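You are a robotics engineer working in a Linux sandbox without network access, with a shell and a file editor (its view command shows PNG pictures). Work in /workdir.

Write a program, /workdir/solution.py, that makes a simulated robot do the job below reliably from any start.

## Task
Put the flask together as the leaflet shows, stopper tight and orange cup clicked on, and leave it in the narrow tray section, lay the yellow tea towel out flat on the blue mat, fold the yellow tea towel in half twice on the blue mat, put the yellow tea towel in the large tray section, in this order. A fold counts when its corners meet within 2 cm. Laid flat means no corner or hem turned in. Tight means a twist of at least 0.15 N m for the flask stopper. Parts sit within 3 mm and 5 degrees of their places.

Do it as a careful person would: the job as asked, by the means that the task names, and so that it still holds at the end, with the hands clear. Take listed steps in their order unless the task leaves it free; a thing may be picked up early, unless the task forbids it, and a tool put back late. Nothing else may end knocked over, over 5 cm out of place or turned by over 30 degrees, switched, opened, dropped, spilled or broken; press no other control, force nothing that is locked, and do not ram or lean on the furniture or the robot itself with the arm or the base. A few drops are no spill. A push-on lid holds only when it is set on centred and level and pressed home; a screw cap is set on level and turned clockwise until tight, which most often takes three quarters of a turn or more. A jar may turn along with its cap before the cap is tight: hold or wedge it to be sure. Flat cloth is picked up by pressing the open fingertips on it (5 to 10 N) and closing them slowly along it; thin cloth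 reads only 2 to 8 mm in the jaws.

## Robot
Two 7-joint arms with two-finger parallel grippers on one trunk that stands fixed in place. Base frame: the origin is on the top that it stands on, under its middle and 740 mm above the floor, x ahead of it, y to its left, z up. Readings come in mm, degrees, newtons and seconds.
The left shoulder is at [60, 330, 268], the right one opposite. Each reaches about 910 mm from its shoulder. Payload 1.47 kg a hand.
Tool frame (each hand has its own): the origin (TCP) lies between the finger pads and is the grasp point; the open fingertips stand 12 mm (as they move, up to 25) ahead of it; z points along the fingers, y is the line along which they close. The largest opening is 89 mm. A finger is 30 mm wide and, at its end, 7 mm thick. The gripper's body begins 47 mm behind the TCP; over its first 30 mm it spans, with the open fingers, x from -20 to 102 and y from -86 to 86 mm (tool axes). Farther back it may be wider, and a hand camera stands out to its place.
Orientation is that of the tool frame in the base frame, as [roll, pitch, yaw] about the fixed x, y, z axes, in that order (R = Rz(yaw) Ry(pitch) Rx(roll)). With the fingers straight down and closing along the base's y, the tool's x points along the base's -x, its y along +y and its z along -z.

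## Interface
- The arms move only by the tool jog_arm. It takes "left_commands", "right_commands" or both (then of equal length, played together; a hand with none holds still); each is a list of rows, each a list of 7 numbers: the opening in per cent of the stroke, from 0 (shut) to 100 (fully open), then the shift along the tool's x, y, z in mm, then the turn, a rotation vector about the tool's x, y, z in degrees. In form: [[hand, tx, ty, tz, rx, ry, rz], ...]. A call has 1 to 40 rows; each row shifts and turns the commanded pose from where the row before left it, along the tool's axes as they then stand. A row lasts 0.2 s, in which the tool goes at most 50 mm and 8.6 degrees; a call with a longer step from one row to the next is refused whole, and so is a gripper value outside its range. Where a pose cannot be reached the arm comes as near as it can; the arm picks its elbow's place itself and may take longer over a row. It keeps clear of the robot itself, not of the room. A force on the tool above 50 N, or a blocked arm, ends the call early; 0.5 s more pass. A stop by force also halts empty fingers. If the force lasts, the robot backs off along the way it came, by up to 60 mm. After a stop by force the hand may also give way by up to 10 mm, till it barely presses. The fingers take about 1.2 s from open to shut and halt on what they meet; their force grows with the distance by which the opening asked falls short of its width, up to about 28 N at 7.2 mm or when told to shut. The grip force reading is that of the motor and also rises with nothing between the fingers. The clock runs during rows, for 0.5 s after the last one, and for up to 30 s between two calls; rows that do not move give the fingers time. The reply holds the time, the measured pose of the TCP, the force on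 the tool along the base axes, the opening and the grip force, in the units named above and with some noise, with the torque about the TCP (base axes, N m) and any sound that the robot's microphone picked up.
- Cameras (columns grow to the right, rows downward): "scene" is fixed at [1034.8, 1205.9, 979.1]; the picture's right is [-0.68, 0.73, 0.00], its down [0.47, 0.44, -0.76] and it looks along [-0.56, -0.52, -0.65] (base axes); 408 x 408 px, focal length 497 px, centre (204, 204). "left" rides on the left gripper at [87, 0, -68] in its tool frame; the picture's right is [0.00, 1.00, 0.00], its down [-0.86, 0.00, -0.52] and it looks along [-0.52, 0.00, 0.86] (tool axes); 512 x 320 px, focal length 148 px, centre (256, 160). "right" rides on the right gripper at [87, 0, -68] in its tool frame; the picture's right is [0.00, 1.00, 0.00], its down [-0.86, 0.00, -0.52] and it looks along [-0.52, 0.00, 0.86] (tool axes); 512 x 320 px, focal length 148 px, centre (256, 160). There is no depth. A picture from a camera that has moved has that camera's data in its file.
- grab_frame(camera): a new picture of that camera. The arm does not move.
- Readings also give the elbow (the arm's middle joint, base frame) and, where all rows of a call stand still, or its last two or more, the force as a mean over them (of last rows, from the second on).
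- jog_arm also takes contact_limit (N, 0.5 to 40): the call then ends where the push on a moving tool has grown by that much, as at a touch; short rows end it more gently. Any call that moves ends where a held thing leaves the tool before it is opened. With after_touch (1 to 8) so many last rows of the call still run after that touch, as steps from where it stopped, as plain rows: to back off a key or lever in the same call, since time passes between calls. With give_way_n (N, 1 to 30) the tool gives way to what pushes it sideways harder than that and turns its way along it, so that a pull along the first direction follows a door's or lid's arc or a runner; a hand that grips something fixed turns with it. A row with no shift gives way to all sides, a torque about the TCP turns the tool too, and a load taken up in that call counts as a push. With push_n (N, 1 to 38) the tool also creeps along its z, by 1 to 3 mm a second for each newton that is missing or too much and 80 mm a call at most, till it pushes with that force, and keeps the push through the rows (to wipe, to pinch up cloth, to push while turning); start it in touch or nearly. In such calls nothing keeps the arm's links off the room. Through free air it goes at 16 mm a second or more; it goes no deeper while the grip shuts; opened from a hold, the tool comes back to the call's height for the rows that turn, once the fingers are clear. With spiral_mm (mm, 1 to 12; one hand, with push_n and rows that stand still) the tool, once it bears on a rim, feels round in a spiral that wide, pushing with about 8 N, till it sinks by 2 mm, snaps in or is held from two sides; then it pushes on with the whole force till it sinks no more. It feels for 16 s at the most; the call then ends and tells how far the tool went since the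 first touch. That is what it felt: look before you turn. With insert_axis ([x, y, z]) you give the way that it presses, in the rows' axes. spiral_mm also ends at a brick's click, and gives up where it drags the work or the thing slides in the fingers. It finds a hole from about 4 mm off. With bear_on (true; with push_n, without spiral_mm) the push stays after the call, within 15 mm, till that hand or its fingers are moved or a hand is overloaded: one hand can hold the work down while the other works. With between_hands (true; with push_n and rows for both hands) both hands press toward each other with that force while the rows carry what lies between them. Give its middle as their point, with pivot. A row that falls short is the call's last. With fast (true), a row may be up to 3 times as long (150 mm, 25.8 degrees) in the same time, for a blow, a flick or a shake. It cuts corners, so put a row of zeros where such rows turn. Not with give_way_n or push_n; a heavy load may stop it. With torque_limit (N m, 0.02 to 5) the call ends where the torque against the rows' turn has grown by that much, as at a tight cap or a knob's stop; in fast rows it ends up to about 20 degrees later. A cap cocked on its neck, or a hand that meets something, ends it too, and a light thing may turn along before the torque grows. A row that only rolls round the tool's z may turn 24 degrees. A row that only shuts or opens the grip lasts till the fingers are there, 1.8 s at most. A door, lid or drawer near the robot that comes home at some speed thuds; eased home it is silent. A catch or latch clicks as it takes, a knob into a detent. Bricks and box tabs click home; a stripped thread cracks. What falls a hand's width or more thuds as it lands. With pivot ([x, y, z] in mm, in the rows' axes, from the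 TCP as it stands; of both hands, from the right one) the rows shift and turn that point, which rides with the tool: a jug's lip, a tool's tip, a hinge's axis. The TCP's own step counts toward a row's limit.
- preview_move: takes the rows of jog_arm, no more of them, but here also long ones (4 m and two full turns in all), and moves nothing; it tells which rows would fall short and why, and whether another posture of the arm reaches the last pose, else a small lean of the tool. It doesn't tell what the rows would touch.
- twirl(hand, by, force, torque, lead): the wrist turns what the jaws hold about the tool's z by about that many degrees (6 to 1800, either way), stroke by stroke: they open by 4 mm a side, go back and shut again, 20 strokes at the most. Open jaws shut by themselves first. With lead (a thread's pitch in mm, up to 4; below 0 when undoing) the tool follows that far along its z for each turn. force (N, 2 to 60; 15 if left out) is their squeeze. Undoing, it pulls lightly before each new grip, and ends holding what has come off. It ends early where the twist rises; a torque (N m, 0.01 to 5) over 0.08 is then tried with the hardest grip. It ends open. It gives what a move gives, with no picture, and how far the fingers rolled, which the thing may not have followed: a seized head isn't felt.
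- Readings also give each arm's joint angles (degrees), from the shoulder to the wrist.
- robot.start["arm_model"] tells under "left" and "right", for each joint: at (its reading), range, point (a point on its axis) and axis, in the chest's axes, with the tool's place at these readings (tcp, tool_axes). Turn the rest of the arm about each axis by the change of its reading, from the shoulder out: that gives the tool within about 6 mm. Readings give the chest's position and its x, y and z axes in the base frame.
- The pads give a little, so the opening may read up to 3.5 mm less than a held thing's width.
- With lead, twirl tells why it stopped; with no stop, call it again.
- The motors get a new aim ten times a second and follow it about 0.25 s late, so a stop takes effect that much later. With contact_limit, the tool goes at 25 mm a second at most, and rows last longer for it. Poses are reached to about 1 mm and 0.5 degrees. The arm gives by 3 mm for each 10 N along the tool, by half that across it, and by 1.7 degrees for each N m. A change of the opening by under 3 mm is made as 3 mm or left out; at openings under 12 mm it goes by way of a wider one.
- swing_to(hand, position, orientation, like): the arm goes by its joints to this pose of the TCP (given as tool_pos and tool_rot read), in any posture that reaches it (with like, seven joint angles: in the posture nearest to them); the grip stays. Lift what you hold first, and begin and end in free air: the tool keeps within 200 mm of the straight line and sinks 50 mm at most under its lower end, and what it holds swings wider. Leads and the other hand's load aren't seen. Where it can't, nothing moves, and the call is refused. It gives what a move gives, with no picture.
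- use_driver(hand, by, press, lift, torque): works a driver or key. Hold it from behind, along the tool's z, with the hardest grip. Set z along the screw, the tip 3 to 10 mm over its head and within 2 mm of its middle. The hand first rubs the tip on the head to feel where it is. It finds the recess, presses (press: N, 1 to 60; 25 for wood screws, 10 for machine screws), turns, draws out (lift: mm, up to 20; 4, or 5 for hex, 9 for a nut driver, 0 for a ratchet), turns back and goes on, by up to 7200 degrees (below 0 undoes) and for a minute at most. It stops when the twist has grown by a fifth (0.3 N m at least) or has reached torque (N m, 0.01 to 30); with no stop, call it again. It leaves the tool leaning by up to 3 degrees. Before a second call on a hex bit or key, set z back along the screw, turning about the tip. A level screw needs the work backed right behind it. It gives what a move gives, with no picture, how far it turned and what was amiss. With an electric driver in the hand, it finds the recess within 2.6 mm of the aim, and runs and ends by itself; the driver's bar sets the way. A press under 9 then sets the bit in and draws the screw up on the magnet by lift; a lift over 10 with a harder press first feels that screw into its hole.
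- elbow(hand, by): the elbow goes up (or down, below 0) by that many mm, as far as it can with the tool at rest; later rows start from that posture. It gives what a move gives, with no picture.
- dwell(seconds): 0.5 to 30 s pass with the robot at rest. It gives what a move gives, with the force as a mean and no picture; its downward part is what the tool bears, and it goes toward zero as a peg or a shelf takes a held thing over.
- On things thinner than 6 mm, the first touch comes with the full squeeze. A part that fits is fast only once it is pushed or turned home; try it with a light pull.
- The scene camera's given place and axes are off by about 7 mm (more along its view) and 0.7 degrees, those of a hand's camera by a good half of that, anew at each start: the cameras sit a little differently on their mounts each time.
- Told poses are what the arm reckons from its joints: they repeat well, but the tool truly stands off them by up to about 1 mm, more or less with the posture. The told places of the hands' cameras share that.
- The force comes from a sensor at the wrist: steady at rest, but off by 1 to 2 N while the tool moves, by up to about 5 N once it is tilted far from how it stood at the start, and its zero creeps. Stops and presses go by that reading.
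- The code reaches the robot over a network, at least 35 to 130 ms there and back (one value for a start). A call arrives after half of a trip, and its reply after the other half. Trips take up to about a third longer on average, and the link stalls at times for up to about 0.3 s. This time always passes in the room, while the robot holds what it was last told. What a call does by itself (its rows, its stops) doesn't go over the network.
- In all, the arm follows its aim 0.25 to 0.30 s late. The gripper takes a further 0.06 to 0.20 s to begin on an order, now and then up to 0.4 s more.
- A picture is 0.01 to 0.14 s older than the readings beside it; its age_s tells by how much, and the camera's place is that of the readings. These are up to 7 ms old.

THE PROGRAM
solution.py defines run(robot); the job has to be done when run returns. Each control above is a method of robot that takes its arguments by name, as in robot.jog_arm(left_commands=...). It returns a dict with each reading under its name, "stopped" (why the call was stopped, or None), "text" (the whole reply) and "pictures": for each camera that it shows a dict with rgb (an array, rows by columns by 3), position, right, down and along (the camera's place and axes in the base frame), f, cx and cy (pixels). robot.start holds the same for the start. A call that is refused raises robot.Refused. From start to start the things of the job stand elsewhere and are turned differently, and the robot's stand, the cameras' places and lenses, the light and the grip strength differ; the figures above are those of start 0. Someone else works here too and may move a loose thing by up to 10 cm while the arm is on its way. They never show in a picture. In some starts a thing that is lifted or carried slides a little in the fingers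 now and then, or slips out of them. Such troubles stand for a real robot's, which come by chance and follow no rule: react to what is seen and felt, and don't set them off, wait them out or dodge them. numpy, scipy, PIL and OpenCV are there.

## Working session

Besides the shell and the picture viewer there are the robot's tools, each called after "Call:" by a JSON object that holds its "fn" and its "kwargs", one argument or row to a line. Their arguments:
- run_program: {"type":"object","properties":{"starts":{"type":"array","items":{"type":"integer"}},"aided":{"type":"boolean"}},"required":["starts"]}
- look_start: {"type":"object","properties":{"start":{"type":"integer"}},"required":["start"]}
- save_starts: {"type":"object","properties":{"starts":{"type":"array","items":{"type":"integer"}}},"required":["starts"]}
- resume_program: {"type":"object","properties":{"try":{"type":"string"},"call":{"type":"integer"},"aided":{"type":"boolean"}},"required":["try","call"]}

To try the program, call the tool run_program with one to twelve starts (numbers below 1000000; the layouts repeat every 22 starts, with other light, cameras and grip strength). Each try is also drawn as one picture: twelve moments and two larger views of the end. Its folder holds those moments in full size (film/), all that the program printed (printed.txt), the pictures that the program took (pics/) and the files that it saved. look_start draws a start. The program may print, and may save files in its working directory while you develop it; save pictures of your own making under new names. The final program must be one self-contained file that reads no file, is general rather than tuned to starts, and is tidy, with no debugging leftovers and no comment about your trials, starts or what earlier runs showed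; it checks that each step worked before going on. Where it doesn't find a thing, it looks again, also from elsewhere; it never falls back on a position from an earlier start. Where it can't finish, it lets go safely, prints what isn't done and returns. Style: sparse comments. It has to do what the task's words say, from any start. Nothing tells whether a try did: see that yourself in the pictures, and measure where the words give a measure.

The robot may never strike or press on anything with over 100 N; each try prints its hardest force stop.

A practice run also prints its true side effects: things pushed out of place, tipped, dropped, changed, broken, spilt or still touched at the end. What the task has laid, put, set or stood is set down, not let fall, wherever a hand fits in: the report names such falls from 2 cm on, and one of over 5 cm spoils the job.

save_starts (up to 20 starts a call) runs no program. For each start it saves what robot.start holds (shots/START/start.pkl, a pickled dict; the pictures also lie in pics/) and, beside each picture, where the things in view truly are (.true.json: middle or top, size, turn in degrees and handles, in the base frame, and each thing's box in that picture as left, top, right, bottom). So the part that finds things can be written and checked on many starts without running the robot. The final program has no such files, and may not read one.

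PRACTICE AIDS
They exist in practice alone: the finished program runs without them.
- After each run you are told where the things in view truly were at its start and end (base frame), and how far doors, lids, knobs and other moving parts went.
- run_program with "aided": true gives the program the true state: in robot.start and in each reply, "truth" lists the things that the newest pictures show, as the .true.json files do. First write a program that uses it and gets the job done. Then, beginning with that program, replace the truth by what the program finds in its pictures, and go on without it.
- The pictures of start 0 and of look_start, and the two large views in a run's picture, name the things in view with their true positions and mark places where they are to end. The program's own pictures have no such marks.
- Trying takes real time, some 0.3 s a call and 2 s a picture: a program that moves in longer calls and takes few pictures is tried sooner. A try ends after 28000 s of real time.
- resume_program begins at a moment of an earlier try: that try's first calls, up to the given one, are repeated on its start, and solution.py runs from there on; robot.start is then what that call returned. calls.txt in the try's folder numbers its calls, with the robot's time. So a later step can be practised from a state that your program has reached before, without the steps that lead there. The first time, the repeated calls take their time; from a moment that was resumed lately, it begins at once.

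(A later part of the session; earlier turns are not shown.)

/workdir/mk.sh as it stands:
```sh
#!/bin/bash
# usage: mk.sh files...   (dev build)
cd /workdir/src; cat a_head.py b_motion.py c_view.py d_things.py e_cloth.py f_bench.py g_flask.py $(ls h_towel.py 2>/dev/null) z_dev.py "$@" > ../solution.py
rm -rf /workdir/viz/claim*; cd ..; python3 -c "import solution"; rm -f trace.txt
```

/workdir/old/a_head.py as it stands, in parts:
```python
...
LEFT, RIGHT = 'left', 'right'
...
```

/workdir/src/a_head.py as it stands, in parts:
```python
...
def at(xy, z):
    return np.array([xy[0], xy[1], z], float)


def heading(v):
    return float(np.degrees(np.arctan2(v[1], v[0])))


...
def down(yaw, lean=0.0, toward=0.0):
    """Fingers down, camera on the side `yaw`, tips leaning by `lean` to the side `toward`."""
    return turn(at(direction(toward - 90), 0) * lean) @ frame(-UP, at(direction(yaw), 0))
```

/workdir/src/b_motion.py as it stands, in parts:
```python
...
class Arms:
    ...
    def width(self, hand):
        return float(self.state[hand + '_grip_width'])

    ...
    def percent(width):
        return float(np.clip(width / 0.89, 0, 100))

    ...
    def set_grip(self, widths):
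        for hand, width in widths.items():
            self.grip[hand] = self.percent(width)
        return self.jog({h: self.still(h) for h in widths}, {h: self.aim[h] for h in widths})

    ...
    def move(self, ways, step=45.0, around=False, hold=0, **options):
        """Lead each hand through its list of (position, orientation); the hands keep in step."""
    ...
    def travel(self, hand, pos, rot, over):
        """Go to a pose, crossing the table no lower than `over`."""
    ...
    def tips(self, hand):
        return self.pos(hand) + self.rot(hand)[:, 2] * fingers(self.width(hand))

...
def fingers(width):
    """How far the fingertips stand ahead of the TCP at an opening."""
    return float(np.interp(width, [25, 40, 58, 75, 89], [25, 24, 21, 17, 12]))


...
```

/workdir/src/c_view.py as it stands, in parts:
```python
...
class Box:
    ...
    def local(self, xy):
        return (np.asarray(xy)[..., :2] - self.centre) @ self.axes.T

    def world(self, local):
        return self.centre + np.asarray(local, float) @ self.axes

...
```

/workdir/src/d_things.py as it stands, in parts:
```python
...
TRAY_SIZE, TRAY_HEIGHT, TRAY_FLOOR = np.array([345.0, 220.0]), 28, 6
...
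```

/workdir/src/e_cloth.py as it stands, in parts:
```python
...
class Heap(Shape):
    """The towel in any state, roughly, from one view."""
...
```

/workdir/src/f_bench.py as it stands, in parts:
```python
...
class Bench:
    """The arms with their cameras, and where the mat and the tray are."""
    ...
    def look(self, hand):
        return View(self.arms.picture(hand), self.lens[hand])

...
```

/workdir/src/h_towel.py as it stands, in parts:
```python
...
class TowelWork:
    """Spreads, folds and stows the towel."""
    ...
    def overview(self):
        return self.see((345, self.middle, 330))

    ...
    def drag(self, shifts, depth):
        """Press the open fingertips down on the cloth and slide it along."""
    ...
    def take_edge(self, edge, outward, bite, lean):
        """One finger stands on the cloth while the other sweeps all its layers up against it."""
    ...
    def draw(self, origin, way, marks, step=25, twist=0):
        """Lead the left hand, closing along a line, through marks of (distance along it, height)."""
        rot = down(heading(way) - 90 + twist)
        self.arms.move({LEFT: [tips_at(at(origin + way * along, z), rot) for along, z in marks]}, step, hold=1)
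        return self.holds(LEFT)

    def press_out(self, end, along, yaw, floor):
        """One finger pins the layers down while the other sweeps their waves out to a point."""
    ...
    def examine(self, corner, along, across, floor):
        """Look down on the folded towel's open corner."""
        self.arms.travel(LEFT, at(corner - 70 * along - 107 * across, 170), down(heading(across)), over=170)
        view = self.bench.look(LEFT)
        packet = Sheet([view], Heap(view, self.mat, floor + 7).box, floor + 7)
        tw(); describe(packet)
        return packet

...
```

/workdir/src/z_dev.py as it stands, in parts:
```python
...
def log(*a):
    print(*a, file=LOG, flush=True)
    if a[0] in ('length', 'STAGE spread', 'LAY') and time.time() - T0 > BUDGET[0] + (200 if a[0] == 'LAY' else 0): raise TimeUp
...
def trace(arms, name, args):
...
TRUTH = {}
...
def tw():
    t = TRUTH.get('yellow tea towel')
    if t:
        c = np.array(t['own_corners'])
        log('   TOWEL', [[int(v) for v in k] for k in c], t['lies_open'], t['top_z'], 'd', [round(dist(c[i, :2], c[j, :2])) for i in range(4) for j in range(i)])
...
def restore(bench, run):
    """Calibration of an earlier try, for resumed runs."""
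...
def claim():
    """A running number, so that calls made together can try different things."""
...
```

```bash
cd /workdir; cat > t_st2.py <<'E'
import re,sys,glob,ast,numpy as np
for f in sorted(glob.glob('runs/%s_start*/trace.txt'%sys.argv[1])):
    st=None; pic=0; order=None; rows=[]
    for l in open(f):
        if l.startswith('  PIC'): pic=l.split()[1]
        if l.startswith('tray ') and st is None:
            tr=[float(v) for v in re.findall(r'[-\d.]+(?:e[-+]\d+)?',l)][:3]
        if l.startswith('STAGE'):
            st=l.split()[1]; n=0
        elif l.startswith('pinch') and st=='stow': print('    w',re.findall(r'\), ([\d.]+)',l)[0],end='')
        elif l.startswith('note before'): print(' ->',l.split()[2])
        elif 'TOWEL' in l:
            c=np.array(ast.literal_eval(re.search(r'\[\[.*?\]\]',l).group()),float)
            if st=='spread':
                o=np.argsort(c[:,1]); R=o[:2][np.argsort(c[o[:2],0])]; Lf=o[2:][np.argsort(c[o[2:],0])]
                order=[R[0],R[1],Lf[1],Lf[0]]   # near hem ends up below in fold1?
            if st=='stow':
                c=c[order]
                if n==0: u,v=c[:,1],c[:,0]; print(f[14:16],end='')
                else:
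                    a=np.radians(tr[2]); e=np.array([np.cos(a),np.sin(a)]); e*=np.sign(e[0]); u=(c[:,:2]-tr[:2])@e; v=(c[:,:2]-tr[:2])@[e[1],-e[0]]
                if n!=1 and n<6: print('\n' if n else '',end='') if 0 else None; print('      %-5s %3s u %4d |'%(['mat','','open','glide','drag','press'][n],pic,u[3]),' '.join('%4d'%x for x in (u-u[3])[:3]),'| v',' '.join('%4d'%x for x in (v-v[3])[:3]),'| z',' '.join('%2d'%x for x in c[:,2]),'| top',l.split(']] ')[1].split()[1][:-2],end='\n' if n in(0,2) else ' ')
                n+=1
        elif l.startswith('sheet') and st=='stow' and 3<n<7: print(l[l.index('w '):l.index('diag')].replace('flaps','f'))
E
python3 t_st2.py 061 | cut -c1-130
```

```text
81      mat    51 u  554 |  -12    0    0 | v    0    1    2 | z 12  7  3  2 | top 18
    w 13.3 -> 4.2
      open   53 u   10 |  121  126   97 | v   -6   -3   -6 | z 27  7  7  7 | top 33
      glide  54 u   11 |  128  132  100 | v   -6   -4   -8 | z 25  7  7  7 | top 31 w 138 160 l 198 229 f 0.54 gaps [8, -4, -1, 6]
      drag   55 u  -10 |  129  135  103 | v   -5   -2   -5 | z 26  7  7  7 | top 35 w 142 161 l 164 220 f 0.42 gaps [4, -8, 3, 8] 
      press  58 u   -9 |  133  135  103 | v   -1   -1   -6 | z 15  7  7  7 | top 35 w 142 160 l 213 221 f 0.36 gaps [5, -7, 2, 8] 
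82      mat    45 u  556 |   -6   -1    0 | v    5    6    5 | z 11 10  3  2 | top 28
    w 7.2 -> 6.5
      open   47 u  153 |  -14   -4   -9 | v    6    6    6 | z 14 14  8  7 | top 34
      glide  48 u  153 |  -14   -4   -9 | v    6    6    6 | z 14 14  8  7 | top 34 w 148 153 l 213 220 f 0.29 gaps [2, -1, 1, -6]
      drag   49 u  134 |  -13   -4   -9 | v    6    6    6 | z 14 14  8  7 | top 32 w 147 156 l 212 221 f 0.28 gaps [0, -3, 3, -1]
      press  52 u  135 |  -10   -4   -9 | v    8    7    7 | z 14 13  8  7 | top 31 w 148 156 l 212 220 f 0.32 gaps [1, -3, 4, -5]
82      mat   100 u  553 |   -5    2    0 | v   -1   -3    0 | z 16  8  7  2 | top 18
    w 7.6 -> 6.8
      open  102 u  156 |  -19  -14  -14 | v    3    2    7 | z 15 10  8  7 | top 28
      glide 103 u  156 |  -17  -13  -14 | v    4    1    7 | z 14 10  8  7 | top 28 w 147 153 l 209 221 f 0.34 gaps [1, -4, 6, 8] 
      drag  104 u  136 |  -23  -14  -15 | v    7    0    6 | z 17 10  9  8 | top 30 w 142 154 l 215 225 f 0.33 gaps [0, -3, 6, 7] 
      press 107 u  138 |  -22  -14  -15 | v    6    3    6 | z 14 10  8  7 | top 30 w 143 154 l 217 224 f 0.33 gaps [1, -3, 7, 4] 
83      mat    51 u  556 |   -4    2   -2 | v   -6   -3    5 | z 13  8  3  2 | top 15
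    w 6.4 -> 6.0
      open   53 u  139 |  -52  -18   25 | v   -4    3   -6 | z 43 32  7  7 | top 44
      glide  54 u  138 |   33   17   26 | v   -1    0   -7 | z 40 24  7  7 | top 41 w 148 159 l 204 217 f 0.28 gaps [1, 2, 2, 8] 
      drag   55 u  136 |   16    9   28 | v    0    0   -5 | z 36 14  7  7 | top 38 w 148 158 l 208 214 f 0.30 gaps [2, 2, 3, 1] 
      press  58 u  139 |   28   13   25 | v   -2   -2   -3 | z 31 12  7  7 | top 37 w 147 160 l 205 216 f 0.31 gaps [2, 2, 0, 6] 
83      mat   101 u  555 |    4   -4    0 | v   -4    0    6 | z 10 12  6  6 | top 19
    w 7.2 -> 6.4
      open  103 u  135 |   -3  -14    3 | v    0    0    6 | z 36 37 33  9 | top 40
      glide 104 u  143 |   21   19   19 | v   -2    0    9 | z  7 12  8  7 | top 27 w 149 156 l 204 219 f 0.25 gaps [2, -2, 4, -1]
      drag  105 u  127 |   27   19   19 | v   -5    0    8 | z  7 12  7  7 | top 27 w 148 156 l 212 220 f 0.27 gaps [3, -2, 4, 2] 
      press 108 u  132 |   30   21   21 | v   -5    0    8 | z  7 11  7  7 | top 26 w 149 156 l 212 221 f 0.28 gaps [3, -2, 6, 4] 
85      mat    44 u  504 |   -2   -2    2 | v   -1    0    1 | z 10  8  7  3 | top 15
    w 7.6 -> 6.3
      open   46 u  146 |  -15  -16  -15 | v    6    6    8 | z 27 26 17 18 | top 33
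      glide  47 u  166 |    0   -1   -1 | v   10   11    9 | z 13 14  8  9 | top 34 w 146 157 l 200 213 f 0.32 gaps [1, 2, 3, -5] 
      drag   48 u  159 |    0   -3    0 | v   14   16   13 | z 24 24 17 18 | top 32 w 145 151 l 206 218 f 0.27 gaps [0, 2, 1, 1] 
      press  51 u  166 |    1    0    0 | v    7    8    2 | z 30 15 11  7 | top 30 w 144 152 l 214 220 f 0.28 gaps [0, 1, -3, 3] 
85      mat    85 u  506 |  -11    6   -6 | v   -2   -2    3 | z  9 11  8  4 | top 21
    w 7.3 -> 6.3
      open   87 u  126 |    6   12    0 | v   -7   -8    0 | z 17  8 12  7 | top 29
      glide  88 u  126 |    8   15    1 | v   -7   -6    0 | z 14 11 11  7 | top 29 w 144 151 l 199 215 f 0.27 gaps [0, 1, 1, 0] 
      drag   89 u  111 |    7   14    1 | v   -7   -5    1 | z 14 11 10  7 | top 28 w 145 154 l 203 211 f 0.26 gaps [-1, -2, 1, -1
      press  92 u  110 |   11   14    1 | v   -4   -4    1 | z 13 11 10  7 | top 29 w 146 154 l 199 207 f 0.26 gaps [0, 0, 1, 2] 
86      mat    45 u  555 |   -5    2   -3 | v   -4   -1   -4 | z 20 10  4  2 | top 25
    w 5.9 -> 5.6
      open   47 u  162 |   -9  -11  -30 | v  -13  -12   -1 | z 16 11 13  7 | top 40
      glide  48 u  162 |    0   -7  -29 | v  -10   -9   -2 | z  9  9 11  7 | top 42 w 149 169 l 185 202 f 0.35 gaps [0, -2, 5, 1] 
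      drag   49 u  150 |   -2   -9  -32 | v  -11   -9   -3 | z  9  9 10  7 | top 41 w 140 168 l 182 210 f 0.30 gaps [1, -2, -1, 8]
      press  52 u  155 |   -6   -9  -28 | v  -11   -8   -2 | z  9  9  9  7 | top 43 w 141 168 l 189 211 f 0.29 gaps [1, -1, 4, 2] 
86      mat   104 u  554 |   -2    3    2 | v    0   -5   -2 | z 17  9  7  6 | top 23
    w 6.8 -> 5.9
      open  106 u  150 |  -11  -11  -10 | v    0    0    1 | z 22 13 11  7 | top 35
      glide 107 u  157 |    5   -3   -5 | v    0    3    1 | z  7  9  8  7 | top 29 w 147 160 l 214 221 f 0.30 gaps [4, -5, 5, -4]
      drag  108 u  138 |    9   -3   -5 | v   -1    3    0 | z 14  9  9  7 | top 30 w 149 158 l 217 226 f 0.29 gaps [2, -4, 1, -3]
      press 111 u  140 |    4   -2   -3 | v    4    2    0 | z 12  9  9  7 | top 27 w 148 158 l 218 222 f 0.27 gaps [2, -4, 0, -5]
87      mat    50 u  553 |   -2    0   -4 | v    1   -1    2 | z 11 11  4  3 | top 22
    w 6.8 -> 6.4
      open   52 u  154 |   -9   -7   -3 | v   -4   -6   -5 | z 18 16 10  7 | top 41
      glide  53 u  157 |    6    5   -1 | v    0    0    3 | z 10  9 10  7 | top 28 w 146 162 l 209 224 f 0.26 gaps [4, -1, 5, 3] 
      drag   54 u  141 |   10    9    0 | v   -7   -4    1 | z  8  9  9  7 | top 25 w 150 157 l 217 225 f 0.25 gaps [4, -1, 6, 4] 
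      press  57 u  141 |   13   10    0 | v   -8   -5    1 | z  7  8  9  7 | top 25 w 151 158 l 219 224 f 0.25 gaps [3, -1, 7, 4] 
87      mat    88 u  554 |  -12    5   -1 | v    6   -3    0 | z 14 10  5  3 | top 31
    w 8.0 -> 6.8
      open   90 u  128 |    3   16    1 | v   10    0    0 | z 30  9  9  7 | top 39
      glide  91 u  131 |   32   28    3 | v    5   -1   -1 | z 16  7  8  7 | top 34 w 152 160 l 210 213 f 0.27 gaps [4, -6, -3, 6]
      drag   92 u  116 |   28   27    2 | v    9    3    0 | z 13  7  9  7 | top 36 w 139 160 l 206 217 f 0.30 gaps [4, -4, -5, 9]
      press  95 u  120 |   29   27    1 | v    9    4    0 | z 13  7  9  7 | top 34 w 145 158 l 212 221 f 0.29 gaps [4, -4, -6, 8]
88      mat    46 u  555 |   -6   -1    0 | v    5    7    4 | z 12  9  5  4 | top 16
    w 8.6 -> 5.5
      open   48 u  139 |    2    5    2 | v   11   15    4 | z 26 24 18  8 | top 32
      glide  49 u  131 |   24   25   25 | v    7    9   -1 | z 12 10  7  7 | top 24 w 146 152 l 214 224 f 0.27 gaps [2, -3, -2, 4]
      drag   50 u  110 |   24   26   26 | v    5    8   -2 | z 11  8  7  7 | top 26 w 146 155 l 214 223 f 0.27 gaps [3, -3, 1, 3] 
      press  53 u  111 |   25   28   28 | v    5    7   -2 | z 10  7  7  7 | top 25 w 146 154 l 215 224 f 0.29 gaps [3, -4, 2, 2] 
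89      mat    48 u  500 |    0    3    4 | v   -4    1    1 | z 12  8  6  4 | top 17
    w 7.5 -> 6.1
      open   50 u  130 |   13   13   14 | v   -5   -2   -1 | z 16 10  9  8 | top 26
      glide  51 u  130 |   13   13   14 | v   -5   -2   -1 | z 16 10  9  8 | top 26 w 145 156 l 207 219 f 0.32 gaps [4, -4, 1, 3] 
      drag   52 u  108 |   11   12   12 | v   -4   -3   -2 | z 14 11  9  7 | top 29 w 145 158 l 205 217 f 0.40 gaps [4, -4, 2, 3] 
      press  55 u  108 |   10   13   12 | v   -3   -2   -1 | z 15 11  9  7 | top 29 w 144 158 l 206 218 f 0.39 gaps [4, -4, 2, 3] 
90      mat    44 u  552 |   -5    4   -1 | v    0    1    4 | z 19 11  8  6 | top 19
    w 7.6 -> 6.4
      open   46 u  120 |   13   10    0 | v    0   -1    4 | z 17  8 11  7 | top 27
      glide  47 u  162 |    3    3    1 | v    2    2    4 | z 16  7  9  7 | top 32 w 146 157 l 204 211 f 0.31 gaps [2, -2, 2, 4] 
      drag   48 u  144 |   18   17    2 | v    0    0    3 | z  8  7  9  7 | top 24 w 146 152 l 218 223 f 0.30 gaps [1, -3, 1, 3] 
      press  51 u  146 |   18   16    3 | v    0    1    3 | z  8  7 10  7 | top 25 w 146 152 l 218 222 f 0.30 gaps [1, -4, 3, 3] 
90      mat    71 u  553 |  -21    2   -2 | v    3   -1    2 | z 19  5  4  4 | top 43
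    w 8.0 -> 7.2
      open   73 u  152 |  -24   -5   -2 | v   -4  -12    2 | z 31 31 24  9 | top 41
      glide  74 u  157 |   -1    5    4 | v   -3  -14    1 | z 35 28 27  7 | top 35 w 152 159 l 212 220 f 0.27 gaps [1, 1, 1, 6] 
      drag   75 u  152 |   -9   -4   -5 | v   -5  -14    1 | z 21 12 10  8 | top 29 w 151 159 l 219 223 f 0.41 gaps [2, 1, 3, 9] 
      press  78 u  156 |   -9   -5   -5 | v   -6  -15    1 | z 20 11 10  9 | top 29 w 151 158 l 217 222 f 0.42 gaps [2, 1, 3, 8] 
90      mat   107 u  553 |   -9    0    2 | v   -2   -1    1 | z 15 16  6  4 | top 23
    w 7.2 -> 6.0
      open  109 u  127 |    0   12   -1 | v   -2   -4    1 | z 42 14 10  8 | top 43
      glide 110 u  130 |   34   21   -1 | v   -5   -3    1 | z 12 10  9  8 | top 30 w 130 159 l 203 224 f 0.37 gaps [6, 2, 9, 15] 
      drag  111 u  106 |   34   21    0 | v   -3    0    1 | z 14 10  8  7 | top 30 w 132 157 l 208 223 f 0.40 gaps [7, 2, 6, 13] 
      press 114 u  109 |   33   19   -1 | v   -1   -4    1 | z 11  8  8  7 | top 29 w 129 158 l 205 224 f 0.33 gaps [8, 1, 6, 14] 
91      mat    45 u  553 |   -4   -2    2 | v   -1    2    0 | z 13 13  3  2 | top 20
    w 7.6 -> 6.5
      open   47 u  143 |  -45   -6   -6 | v    9    5    1 | z 40 29 11  9 | top 42
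      glide  48 u  154 |    0    1   -2 | v    9    7    3 | z 26 26 13  9 | top 32 w 149 154 l 212 217 f 0.26 gaps [2, -3, 0, 2] 
      drag   49 u  137 |   -3   -1   -6 | v    8    6    4 | z 13 13  7  7 | top 26 w 149 154 l 209 218 f 0.26 gaps [3, -2, 5, 0] 
      press  52 u  133 |   -3   -6   -9 | v    9    8    6 | z 12 10  7  9 | top 31 w 149 154 l 199 215 f 0.27 gaps [3, -1, 5, 0] 
91      mat    75 u  554 |   -3    9    0 | v    4    6    4 | z  9 10  3  2 | top 21
    w 6.1 -> 5.0
      open   77 u  122 |    7   25    3 | v    3    5    7 | z 36  7  7  7 | top 40
      glide  78 u  126 |   13   28    0 | v    7    8    6 | z 34 10  7  7 | top 37 w 150 155 l 210 219 f 0.27 gaps [3, 1, 0, 2] 
      drag   79 u  112 |    7   24   10 | v    7    8    6 | z 19  9  7  7 | top 28 w 150 155 l 216 222 f 0.53 gaps [2, 1, 0, 5] 
      press  82 u  117 |    6   23    9 | v    7    7    5 | z 10 10  7  7 | top 27 w 150 156 l 216 223 f 0.30 gaps [3, 2, 0, 5] 
92      mat    45 u  556 |    2   10   -5 | v   -8   -2    3 | z 12  5  4  2 | top 22
    w 9.6 -> 9.1
      open   47 u  161 |  -18  -15  -21 | v    8    8    7 | z 30 14 18  7 | top 32
      glide  48 u  162 |  -18  -11  -13 | v   10    8    4 | z 26 12 12  7 | top 27 w 143 153 l 213 224 f 0.29 gaps [0, -1, 4, 7] 
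      drag   49 u  143 |  -17  -11  -13 | v    9    7    3 | z 26 13 12  7 | top 26 w 145 154 l 212 226 f 0.26 gaps [0, 0, 4, 6] 
      press  52 u  146 |  -16   -8   -5 | v   10    7    0 | z 13  9  9  7 | top 25 w 145 154 l 214 226 f 0.26 gaps [0, 0, 5, 8] 
92      mat    91 u  551 |   -1   -1   -3 | v   -7   -2    0 | z 15 13  4  2 | top 19
    w 6.5 -> 5.7
      open   93 u  137 |  -15   -4   -1 | v   -5   -4    1 | z 54 45 30  7 | top 54
      glide  94 u  146 |   39   19   17 | v   -9   -3   -1 | z 40  8  8  7 | top 46 w 99 158 l 210 231 f 0.30 gaps [2, -2, 2, 16] 
      drag   95 u  129 |   37   31   21 | v   -6   -5   -1 | z 35 11  7  7 | top 39 w 139 155 l 223 229 f 0.24 gaps [1, -2, 4, 7] 
      press  98 u  137 |   40   27   26 | v   -4  -14   -6 | z 34 19  7  7 | top 38 w 139 155 l 217 231 f 0.25 gaps [2, -2, 2, 12]
```

```bash
cd /workdir; sed -n '/def stow/,/def run/p' runs/047_start33/solution.py | sed -n '/packet\|shape/,$p' | tail -60; for f in runs/047_start*/trace.txt; do awk -v f=$f '/^STAGE/{s=($2=="stow")} s&&/TOWEL|^pinch|VARIANT|^note/{sub(/ *TOWEL/,""); print substr(f,15,2), $0}' $f; done | cut -c1-150 | head -70
```

```text
    def stow(self, packet):
        """Lift the folded towel by its crease and draw it into the large section over the rim, its open end trailing."""
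        log('STAGE stow')
        self.bench.check_tray()
        tray, bite = self.bench.tray, 74
        packet = self.see(at(packet.box.corner((0, -1)) + (-20, 35), 210), 10)
        along = packet.box.axes[1]
        edge = packet.box.corner((0, -1)) + along * FRINGE
        if not self.take_edge(edge, -along, bite, 9):
            return False
        if not self.draw(edge, along, [(120, 100), (160, 170), (160, 235)]):
            return False
        self.bench.look(LEFT); tw()
        line, yaw = (tray.centre, tray.axes[0]), tray.yaw - 90
        self.draw(*line, [(200, 235)], 30, yaw)
        self.draw(*line, [(205, 175)], 20, yaw)
        self.bench.look(LEFT); tw()
        self.draw(*line, [(170, 148), (110, 103), (50, 55), (0, 24)], 20, yaw)
        self.bench.look(LEFT); tw()
        VAR['stow'] = (VAR['stow'] + 1) % 2
        log('VARIANT stow', VAR['stow'])
        if VAR['stow']:
            self.arms.jog({LEFT: [[g, 0, -np.sign(self.arms.rot(LEFT)[0, 1]) * 5, 0, 0, 0, 0] for g in (24, 35, 46, 57)]})
        self.release([LEFT], opening=50)
        packet = self.see(at(tray.world((LARGE_AT, 0)) - (20, 0), 260), 18)
        log('note outside', large_section(tray).outside(packet.outline).max())
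        return (large_section(tray).outside(packet.outline).max() < 12
                and np.abs(packet.box.size - PACKET[::-1] - 2 * FRINGE).max() < 28)

    def run(self):
34  [[454, 488, 17], [460, 492, 15], [423, 511, 7], [455, 496, 2]] 0.27 24.0 d [7, 39, 42, 8, 6, 35]
34 pinch [('left', array([377., 353.,  25.]), 10.4, 'c0@155')]
34  [[451, 458, 80], [353, 481, 2], [307, 471, 2], [439, 414, 30]] 0.1 265.0 d [101, 145, 47, 46, 109, 144]
34  [[500, 734, 13], [504, 853, -42], [410, 644, 28], [453, 735, 1]] 0.15 204.0 d [119, 127, 229, 47, 129, 101]
34  [[426, 731, 41], [491, 812, 1], [419, 652, 14], [457, 756, 22]] 0.25 61.0 d [104, 79, 175, 40, 66, 111]
34 VARIANT stow 0
34  [[427, 731, 42], [492, 812, 1], [419, 651, 15], [457, 758, 21]] 0.26 61.0 d [104, 80, 177, 40, 64, 114]
34 note outside 31.26575435523273
37  [[438, 549, 15], [435, 544, 10], [441, 540, 17], [446, 545, 14]] 0.26 34.0 d [6, 9, 7, 9, 11, 7]
37 pinch [('left', array([372., 406.,  27.]), 6.5, 'c2@150')]
37  [[433, 496, 60], [410, 487, 57], [451, 515, 103], [441, 508, 80]] 0.06 272.0 d [25, 26, 50, 14, 37, 12]
37  [[479, 735, 3], [470, 758, 8], [498, 717, 42], [493, 724, 20]] 0.06 213.0 d [25, 26, 50, 18, 41, 9]
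37  [[437, 743, 31], [436, 750, 21], [403, 720, 21], [423, 727, 20]] 0.23 62.0 d [7, 41, 45, 21, 26, 21]
37 VARIANT stow 1
37  [[437, 743, 31], [436, 750, 21], [403, 720, 21], [423, 727, 20]] 0.27 39.0 d [7, 41, 45, 21, 26, 21]
37 note outside 2.6150257501315792
37 note DONE
38  [[441, 540, 8], [452, 536, 10], [453, 546, 9], [424, 553, 2]] 0.28 27.0 d [12, 13, 10, 21, 33, 30]
38 pinch [('left', array([374., 403.,  25.]), 10.2, 'c0@152')]
38  [[415, 511, 76], [428, 511, 92], [438, 490, 41], [425, 488, 56]] 0.06 270.0 d [13, 31, 23, 25, 23, 13]
38  [[493, 775, 17], [489, 761, 34], [461, 753, 9], [466, 763, 3]] 0.07 207.0 d [15, 39, 29, 30, 23, 11]
38  [[404, 759, 23], [392, 748, 12], [426, 747, 22], [422, 751, 14]] 0.22 60.0 d [16, 25, 34, 20, 30, 6]
38 VARIANT stow 1
38  [[403, 760, 23], [391, 748, 12], [427, 747, 21], [421, 751, 13]] 0.26 48.0 d [17, 27, 36, 20, 30, 7]
38 note outside 3.280939873638644
38 note DONE
41  [[436, 511, 6], [429, 505, 5], [414, 516, 17], [425, 493, 7]] 0.27 34.0 d [9, 23, 19, 21, 13, 25]
41 pinch [('left', array([372., 365.,  26.]), 3.2, 'c3@138')]
41  [[443, 433, 41], [431, 437, 48], [410, 462, 46], [424, 447, 83]] 0.07 267.0 d [13, 44, 33, 24, 12, 21]
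41  [[480, 699, 1], [485, 711, 2], [522, 727, -11], [498, 713, 22]] 0.08 207.0 d [13, 50, 40, 23, 13, 28]
41  [[443, 694, 32], [451, 707, 34], [443, 727, 43], [434, 712, 10]] 0.22 61.0 d [15, 33, 22, 20, 18, 17]
41 VARIANT stow 0
41  [[443, 694, 32], [451, 707, 34], [443, 727, 43], [434, 712, 10]] 0.26 51.0 d [15, 33, 22, 20, 18, 17]
41 note outside 17.23453869410241
44  [[430, 554, 21], [439, 542, 29], [455, 555, 7], [425, 555, 5]] 0.27 42.0 d [15, 25, 21, 5, 19, 30]
44 pinch [('left', array([379., 410.,  26.]), 10.8, 'c1@145')]
44  [[422, 513, 75], [441, 532, 91], [441, 504, 58], [419, 493, 73]] 0.07 268.0 d [27, 21, 28, 20, 45, 25]
44  [[478, 782, 12], [497, 755, 30], [464, 764, 1], [457, 784, 11]] 0.07 209.0 d [33, 23, 34, 21, 49, 21]
44  [[418, 769, 17], [404, 739, 31], [425, 750, 13], [413, 769, 9]] 0.23 59.0 d [33, 20, 24, 5, 31, 22]
44 VARIANT stow 1
44  [[417, 769, 17], [403, 739, 31], [424, 750, 13], [412, 769, 9]] 0.28 41.0 d [33, 20, 24, 5, 31, 22]
44 note outside -5.898062968826153
44 note DONE
```

```bash
cd /workdir; cat > src/x6.py <<'E'

def run(robot):
    bench = Bench(robot); arms = bench.arms
    restore(bench, '011_start2')
    v = claim()
    w = TowelWork(bench); tray = bench.tray
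    def snap(s):
        bench.look(LEFT); log('note', s, arms.width(LEFT), arms.tips(LEFT).round(1)); tw()
        c = np.array(TRUTH['yellow tea towel']['own_corners']); log('note   uvz', np.c_[tray.local(c), c[:, 2]].round().astype(int).tolist())
    box = w.overview().box
    across, along = box.axes
    packet = w.examine(box.corner((1, 1)), along, across, 1)
    across, along = packet.box.axes
    F = TRAY_FLOOR
    lean, pin, bite, inset = [(25, 175, 68, 58), (0, 180, 68, 58), (25, 190, 66, 55)][v]
    edge = packet.box.corner((1, 1)) - inset * across
    w.take_edge(edge, along, bite, 6); w.draw(edge, -along, [(110, 100)]); w.draw(edge, -along, [(150, 170), (150, 235)], twist=-14)
    along, across = tray.axes[0], -tray.axes[1]
    origin, hanging = tray.world((pin, -76 + inset)), 212 - bite
    def pose(distance, z, lean=0, opening=0):
        rot = down(heading(along) + 90, lean, heading(along))
        return at(origin + along * distance, F + z) + rot @ (0, opening / 2, -fingers(opening)), rot
    arms.move({LEFT: [pose(-136, 229)]}, 30, hold=1)
    arms.move({LEFT: [pose(-144, hanging + 30)]}, 15, hold=1)
    marks = [(-148, hanging + 6), (-116, hanging - 18), (-54, 76, lean / 2), (-19, 48, lean), (0, 38, lean)]
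    arms.move({LEFT: [pose(*mark) for mark in marks]}, 16, hold=1)
    snap('before')
    arms.grip[LEFT] = arms.percent(50)
    arms.move({LEFT: [pose(0, 38, lean, 50)]}, 5, hold=2)
    snap('open')
    arms.move({LEFT: [pose(d, z, lean, 50) for d, z in [(30, 38), (30, 90)]]}, 10)
    snap('glide')
    arms.travel(LEFT, at(tray.world((90, 0)), 200), down(tray.yaw), over=110)
    heap = Heap(bench.look(LEFT), w.mat, 13)
    crease = np.percentile(tray.local(heap.outline)[:, 0], 10)
    log('note crease', crease)
    arms.travel(LEFT, at(tray.world((crease + 40, 0)), 65), down(tray.yaw), over=110)
    arms.set_grip({LEFT: 70})
    w.drag({LEFT: (-72 - crease) * along}, 45)
    snap('drag')
    corner = tray.world((145, -76))
    w.examine(corner, along, across, F)
    w.press_out(corner - 20 * across, along, heading(across), F)
    w.examine(corner, along, across, F)
    snap('press')
E
./mk.sh x6.py
```

```text
(no output)
```

Call:
{"fn": "resume_program", "kwargs": {
  "try": "039_start2",
  "call": 131,
  "aided": true
}}

```text
start 2: the program ran to its end; ended at 295 s after 46 calls; force stops 0; side effects: none; picture: runs/062_start2/film.png
truly, at the start (base frame, mm): narrow tray section top [130.0, 823.0, 6.0], turned 86.0 degrees; flask body middle [106.0, 649.0, 68.0], turned -89.0 degrees; tea strainer middle [500.0, 694.0, 21.0], turned 52.0 degrees; white cup middle [308.0, 642.0, 20.0], turned 81.0 degrees; flask stopper middle [429.0, 644.0, 16.0], turned 40.0 degrees; orange cup middle [199.0, 641.0, 26.0], turned -113.0 degrees; yellow tea towel middle [230.0, 400.0, 20.0], its own corners [[256.0, 375.0, 2.0], [186.0, 320.0, 2.0], [237.0, 408.0, 27.0], [278.0, 554.0, 2.0]], 26% lying open; blue mat top [267.0, 327.0, 1.0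], turned 90.0 degrees; large tray section top [299.0, 812.0, 6.0], turned 86.0 degrees; flask leaflet middle [-73.0, 646.0, 133.0], turned 91.0 degrees; picnic tray middle [257.0, 815.0, 14.0], turned 86.0 degrees; green shorts middle [281.0, -72.0, 30.0], its own corners (two of the hem, then the upper outer ends) [[232.0, -30.0, 1.0], [252.0, -138.0, 1.0], [270.0, -158.0, 35.0], [178.0, -68.0, 2.0]], the middle of its top edge [308.0, -154.0, 49.0], 23% lying open
truly, at the end (base frame, mm): narrow tray section top [130.0, 823.0, 6.0], turned 86.0 degrees; flask body middle [106.0, 649.0, 68.0], turned -89.0 degrees; tea strainer middle [500.0, 694.0, 21.0], turned 52.0 degrees; white cup middle [308.0, 642.0, 20.0], turned 81.0 degrees; flask stopper middle [429.0, 644.0, 16.0], turned 40.0 degrees; orange cup middle [199.0, 641.0, 26.0], turned -113.0 degrees; yellow tea towel middle [303.0, 812.0, 9.0], its own corners [[406.0, 739.0, 10.0], [404.0, 742.0, 15.0], [410.0, 745.0, 7.0], [411.0, 743.0, 9.0]], 27% lying open; blue mat top [267.0, 327.0, 1.0], turned 90.0 degrees; large tray section top [298.0, 812.0, 6.0], turned 86.0 degrees; picnic tray middle [257.0, 815.0, 14.0], turned 86.0 degrees; green shorts middle [281.0, -72.0, 30.0], its own corners (two of the hem, then the upper outer ends) [[232.0, -30.0, 1.0], [252.0, -138.0, 1.0], [270.0, -158.0, 35.0], [178.0, -68.0, 2.0]], the middle of its top edge [308.0, -154.0, 49.0], 23% lying open; long divider middle [172.0, 1161.0, 27.0], turned 180.0 degrees; short divider middle [172.0, 1193.0, 27.0], turned -180.0 degrees; folded beige shorts middle [286.0, -433.0, 24.0], turned 91.0 degrees; short divider middle [172.0, 1225.0, 27.0], turned -180.0 degrees; folded blue shorts middle [294.0, -430.0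, 8.0], turned 89.0 degrees
```

```bash
cd /workdir; grep -E "sheet|TOWEL|note|VARIANT|^pinch|PIC" runs/062_start2/trace.txt | cut -c1-150
```

```text
VARIANT 0 16:06:29
  PIC 1 left call 2
   TOWEL [[444, 554, 11], [438, 547, 21], [438, 555, 7], [442, 553, 9]] 0.26 23.0 d [9, 6, 8, 2, 7, 4]
  PIC 2 left call 4
   TOWEL [[444, 554, 11], [438, 547, 21], [438, 555, 7], [442, 553, 9]] 0.26 23.0 d [9, 6, 8, 2, 7, 4]
sheet [371. 446.] w 142 150 l 214 217 flaps 0.85 gaps [2, -1, 1, 0] diag [254, 258]
pinch [('left', array([388., 491.,  24.]), 6.5, 'c1@75')]
  PIC 3 left call 17
note before 5.3 [432.7 785.8  43.1]
   TOWEL [[429, 733, 66], [430, 744, 77], [453, 751, 51], [435, 737, 63]] 0.22 82.0 d [11, 30, 24, 7, 9, 23]
note   uvz [[175, -71, 66], [176, -60, 77], [198, -52, 51], [181, -67, 63]]
  PIC 4 left call 19
note open 50.0 [455.7 785.1  53.8]
   TOWEL [[466, 731, 2], [470, 735, 8], [447, 737, 1], [466, 733, 1]] 0.24 36.0 d [6, 20, 23, 2, 4, 19]
note   uvz [[212, -71, 2], [216, -67, 8], [193, -66, 1], [212, -69, 1]]
  PIC 5 left call 21
note glide 50.0 [485.6 783.  106.8]
   TOWEL [[466, 731, 2], [470, 735, 8], [447, 737, 1], [466, 733, 1]] 0.24 36.0 d [6, 20, 23, 2, 4, 19]
note   uvz [[212, -71, 2], [216, -67, 8], [193, -66, 1], [212, -69, 1]]
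  PIC 6 left call 23
note crease 13.730982787850115
  PIC 7 left call 31
note drag 70.0 [227.8 817.9  95.4]
   TOWEL [[403, 737, 11], [400, 740, 15], [406, 743, 8], [408, 740, 9]] 0.26 24.0 d [4, 7, 7, 6, 8, 4]
note   uvz [[149, -69, 11], [146, -66, 15], [152, -63, 8], [154, -66, 9]]
  PIC 8 left call 34
   TOWEL [[403, 737, 11], [400, 740, 15], [406, 743, 8], [408, 740, 9]] 0.26 24.0 d [4, 7, 7, 6, 8, 4]
sheet [299. 812.] w 146 149 l 215 218 flaps 0.25 gaps [2, 1, 2, 1] diag [258, 257]
note pinned [326.4 756.2   9.3] [-0.9 -0.4  7.7]
  PIC 9 left call 45
   TOWEL [[406, 739, 10], [404, 742, 15], [410, 745, 7], [411, 743, 9]] 0.27 24.0 d [4, 7, 7, 6, 7, 2]
sheet [302. 813.] w 146 149 l 215 220 flaps 0.22 gaps [3, 3, 2, 1] diag [258, 255]
  PIC 10 left call 46
note press 75.7 [336.3 840.5 153.2]
   TOWEL [[406, 739, 10], [404, 742, 15], [410, 745, 7], [411, 743, 9]] 0.27 24.0 d [4, 7, 7, 6, 7, 2]
note   uvz [[152, -67, 10], [150, -64, 15], [156, -61, 7], [157, -63, 9]]
```

```bash
cd /workdir && ls && wc -l src/*.py && cat mk.sh
```

```text
crops.py
ctx.py
dev.py
ev.py
ev2.py
g.sh
last.sh
mk.sh
mock.py
mont.py
old
pics
runs
shots
show.py
solution.py
sp.sh
src
st.py
start0
t_cal.py
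t_cam.py
t_clear.py
t_col.py
t_flat.py
t_gap.py
t_k.py
t_k2.py
t_k3.py
t_k4.py
t_lay.py
t_leaf.py
t_m.py
t_m2.py
t_m3.py
t_m4.py
t_mask.py
t_mat.py
t_mat2.py
t_ov.py
t_parts.py
t_pat.py
t_ring.py
t_set.py
t_sh.py
t_sheet.py
t_sheet2.py
t_st.py
t_st2.py
t_str.py
t_top.py
t_tr.py
t_tr2.py
t_tray.py
t_tray2.py
t_tray3.py
t_ver.py
viz
   62 src/a_head.py
  231 src/b_motion.py
  212 src/c_view.py
  140 src/d_things.py
  155 src/e_cloth.py
   66 src/f_bench.py
  250 src/g_flask.py
  482 src/h_towel.py
   13 src/r_main.py
   20 src/x1.py
   11 src/x2.py
   47 src/x3.py
   42 src/x4.py
   69 src/x5.py
   45 src/x6.py
   90 src/z_dev.py
 1935 total
#!/bin/bash
# usage: mk.sh files...   (dev build)
cd /workdir/src; cat a_head.py b_motion.py c_view.py d_things.py e_cloth.py f_bench.py g_flask.py $(ls h_towel.py 2>/dev/null) z_dev.py "$@" > ../solution.py
rm -rf /workdir/viz/claim*; cd ..; python3 -c "import solution"; rm -f trace.txt
```

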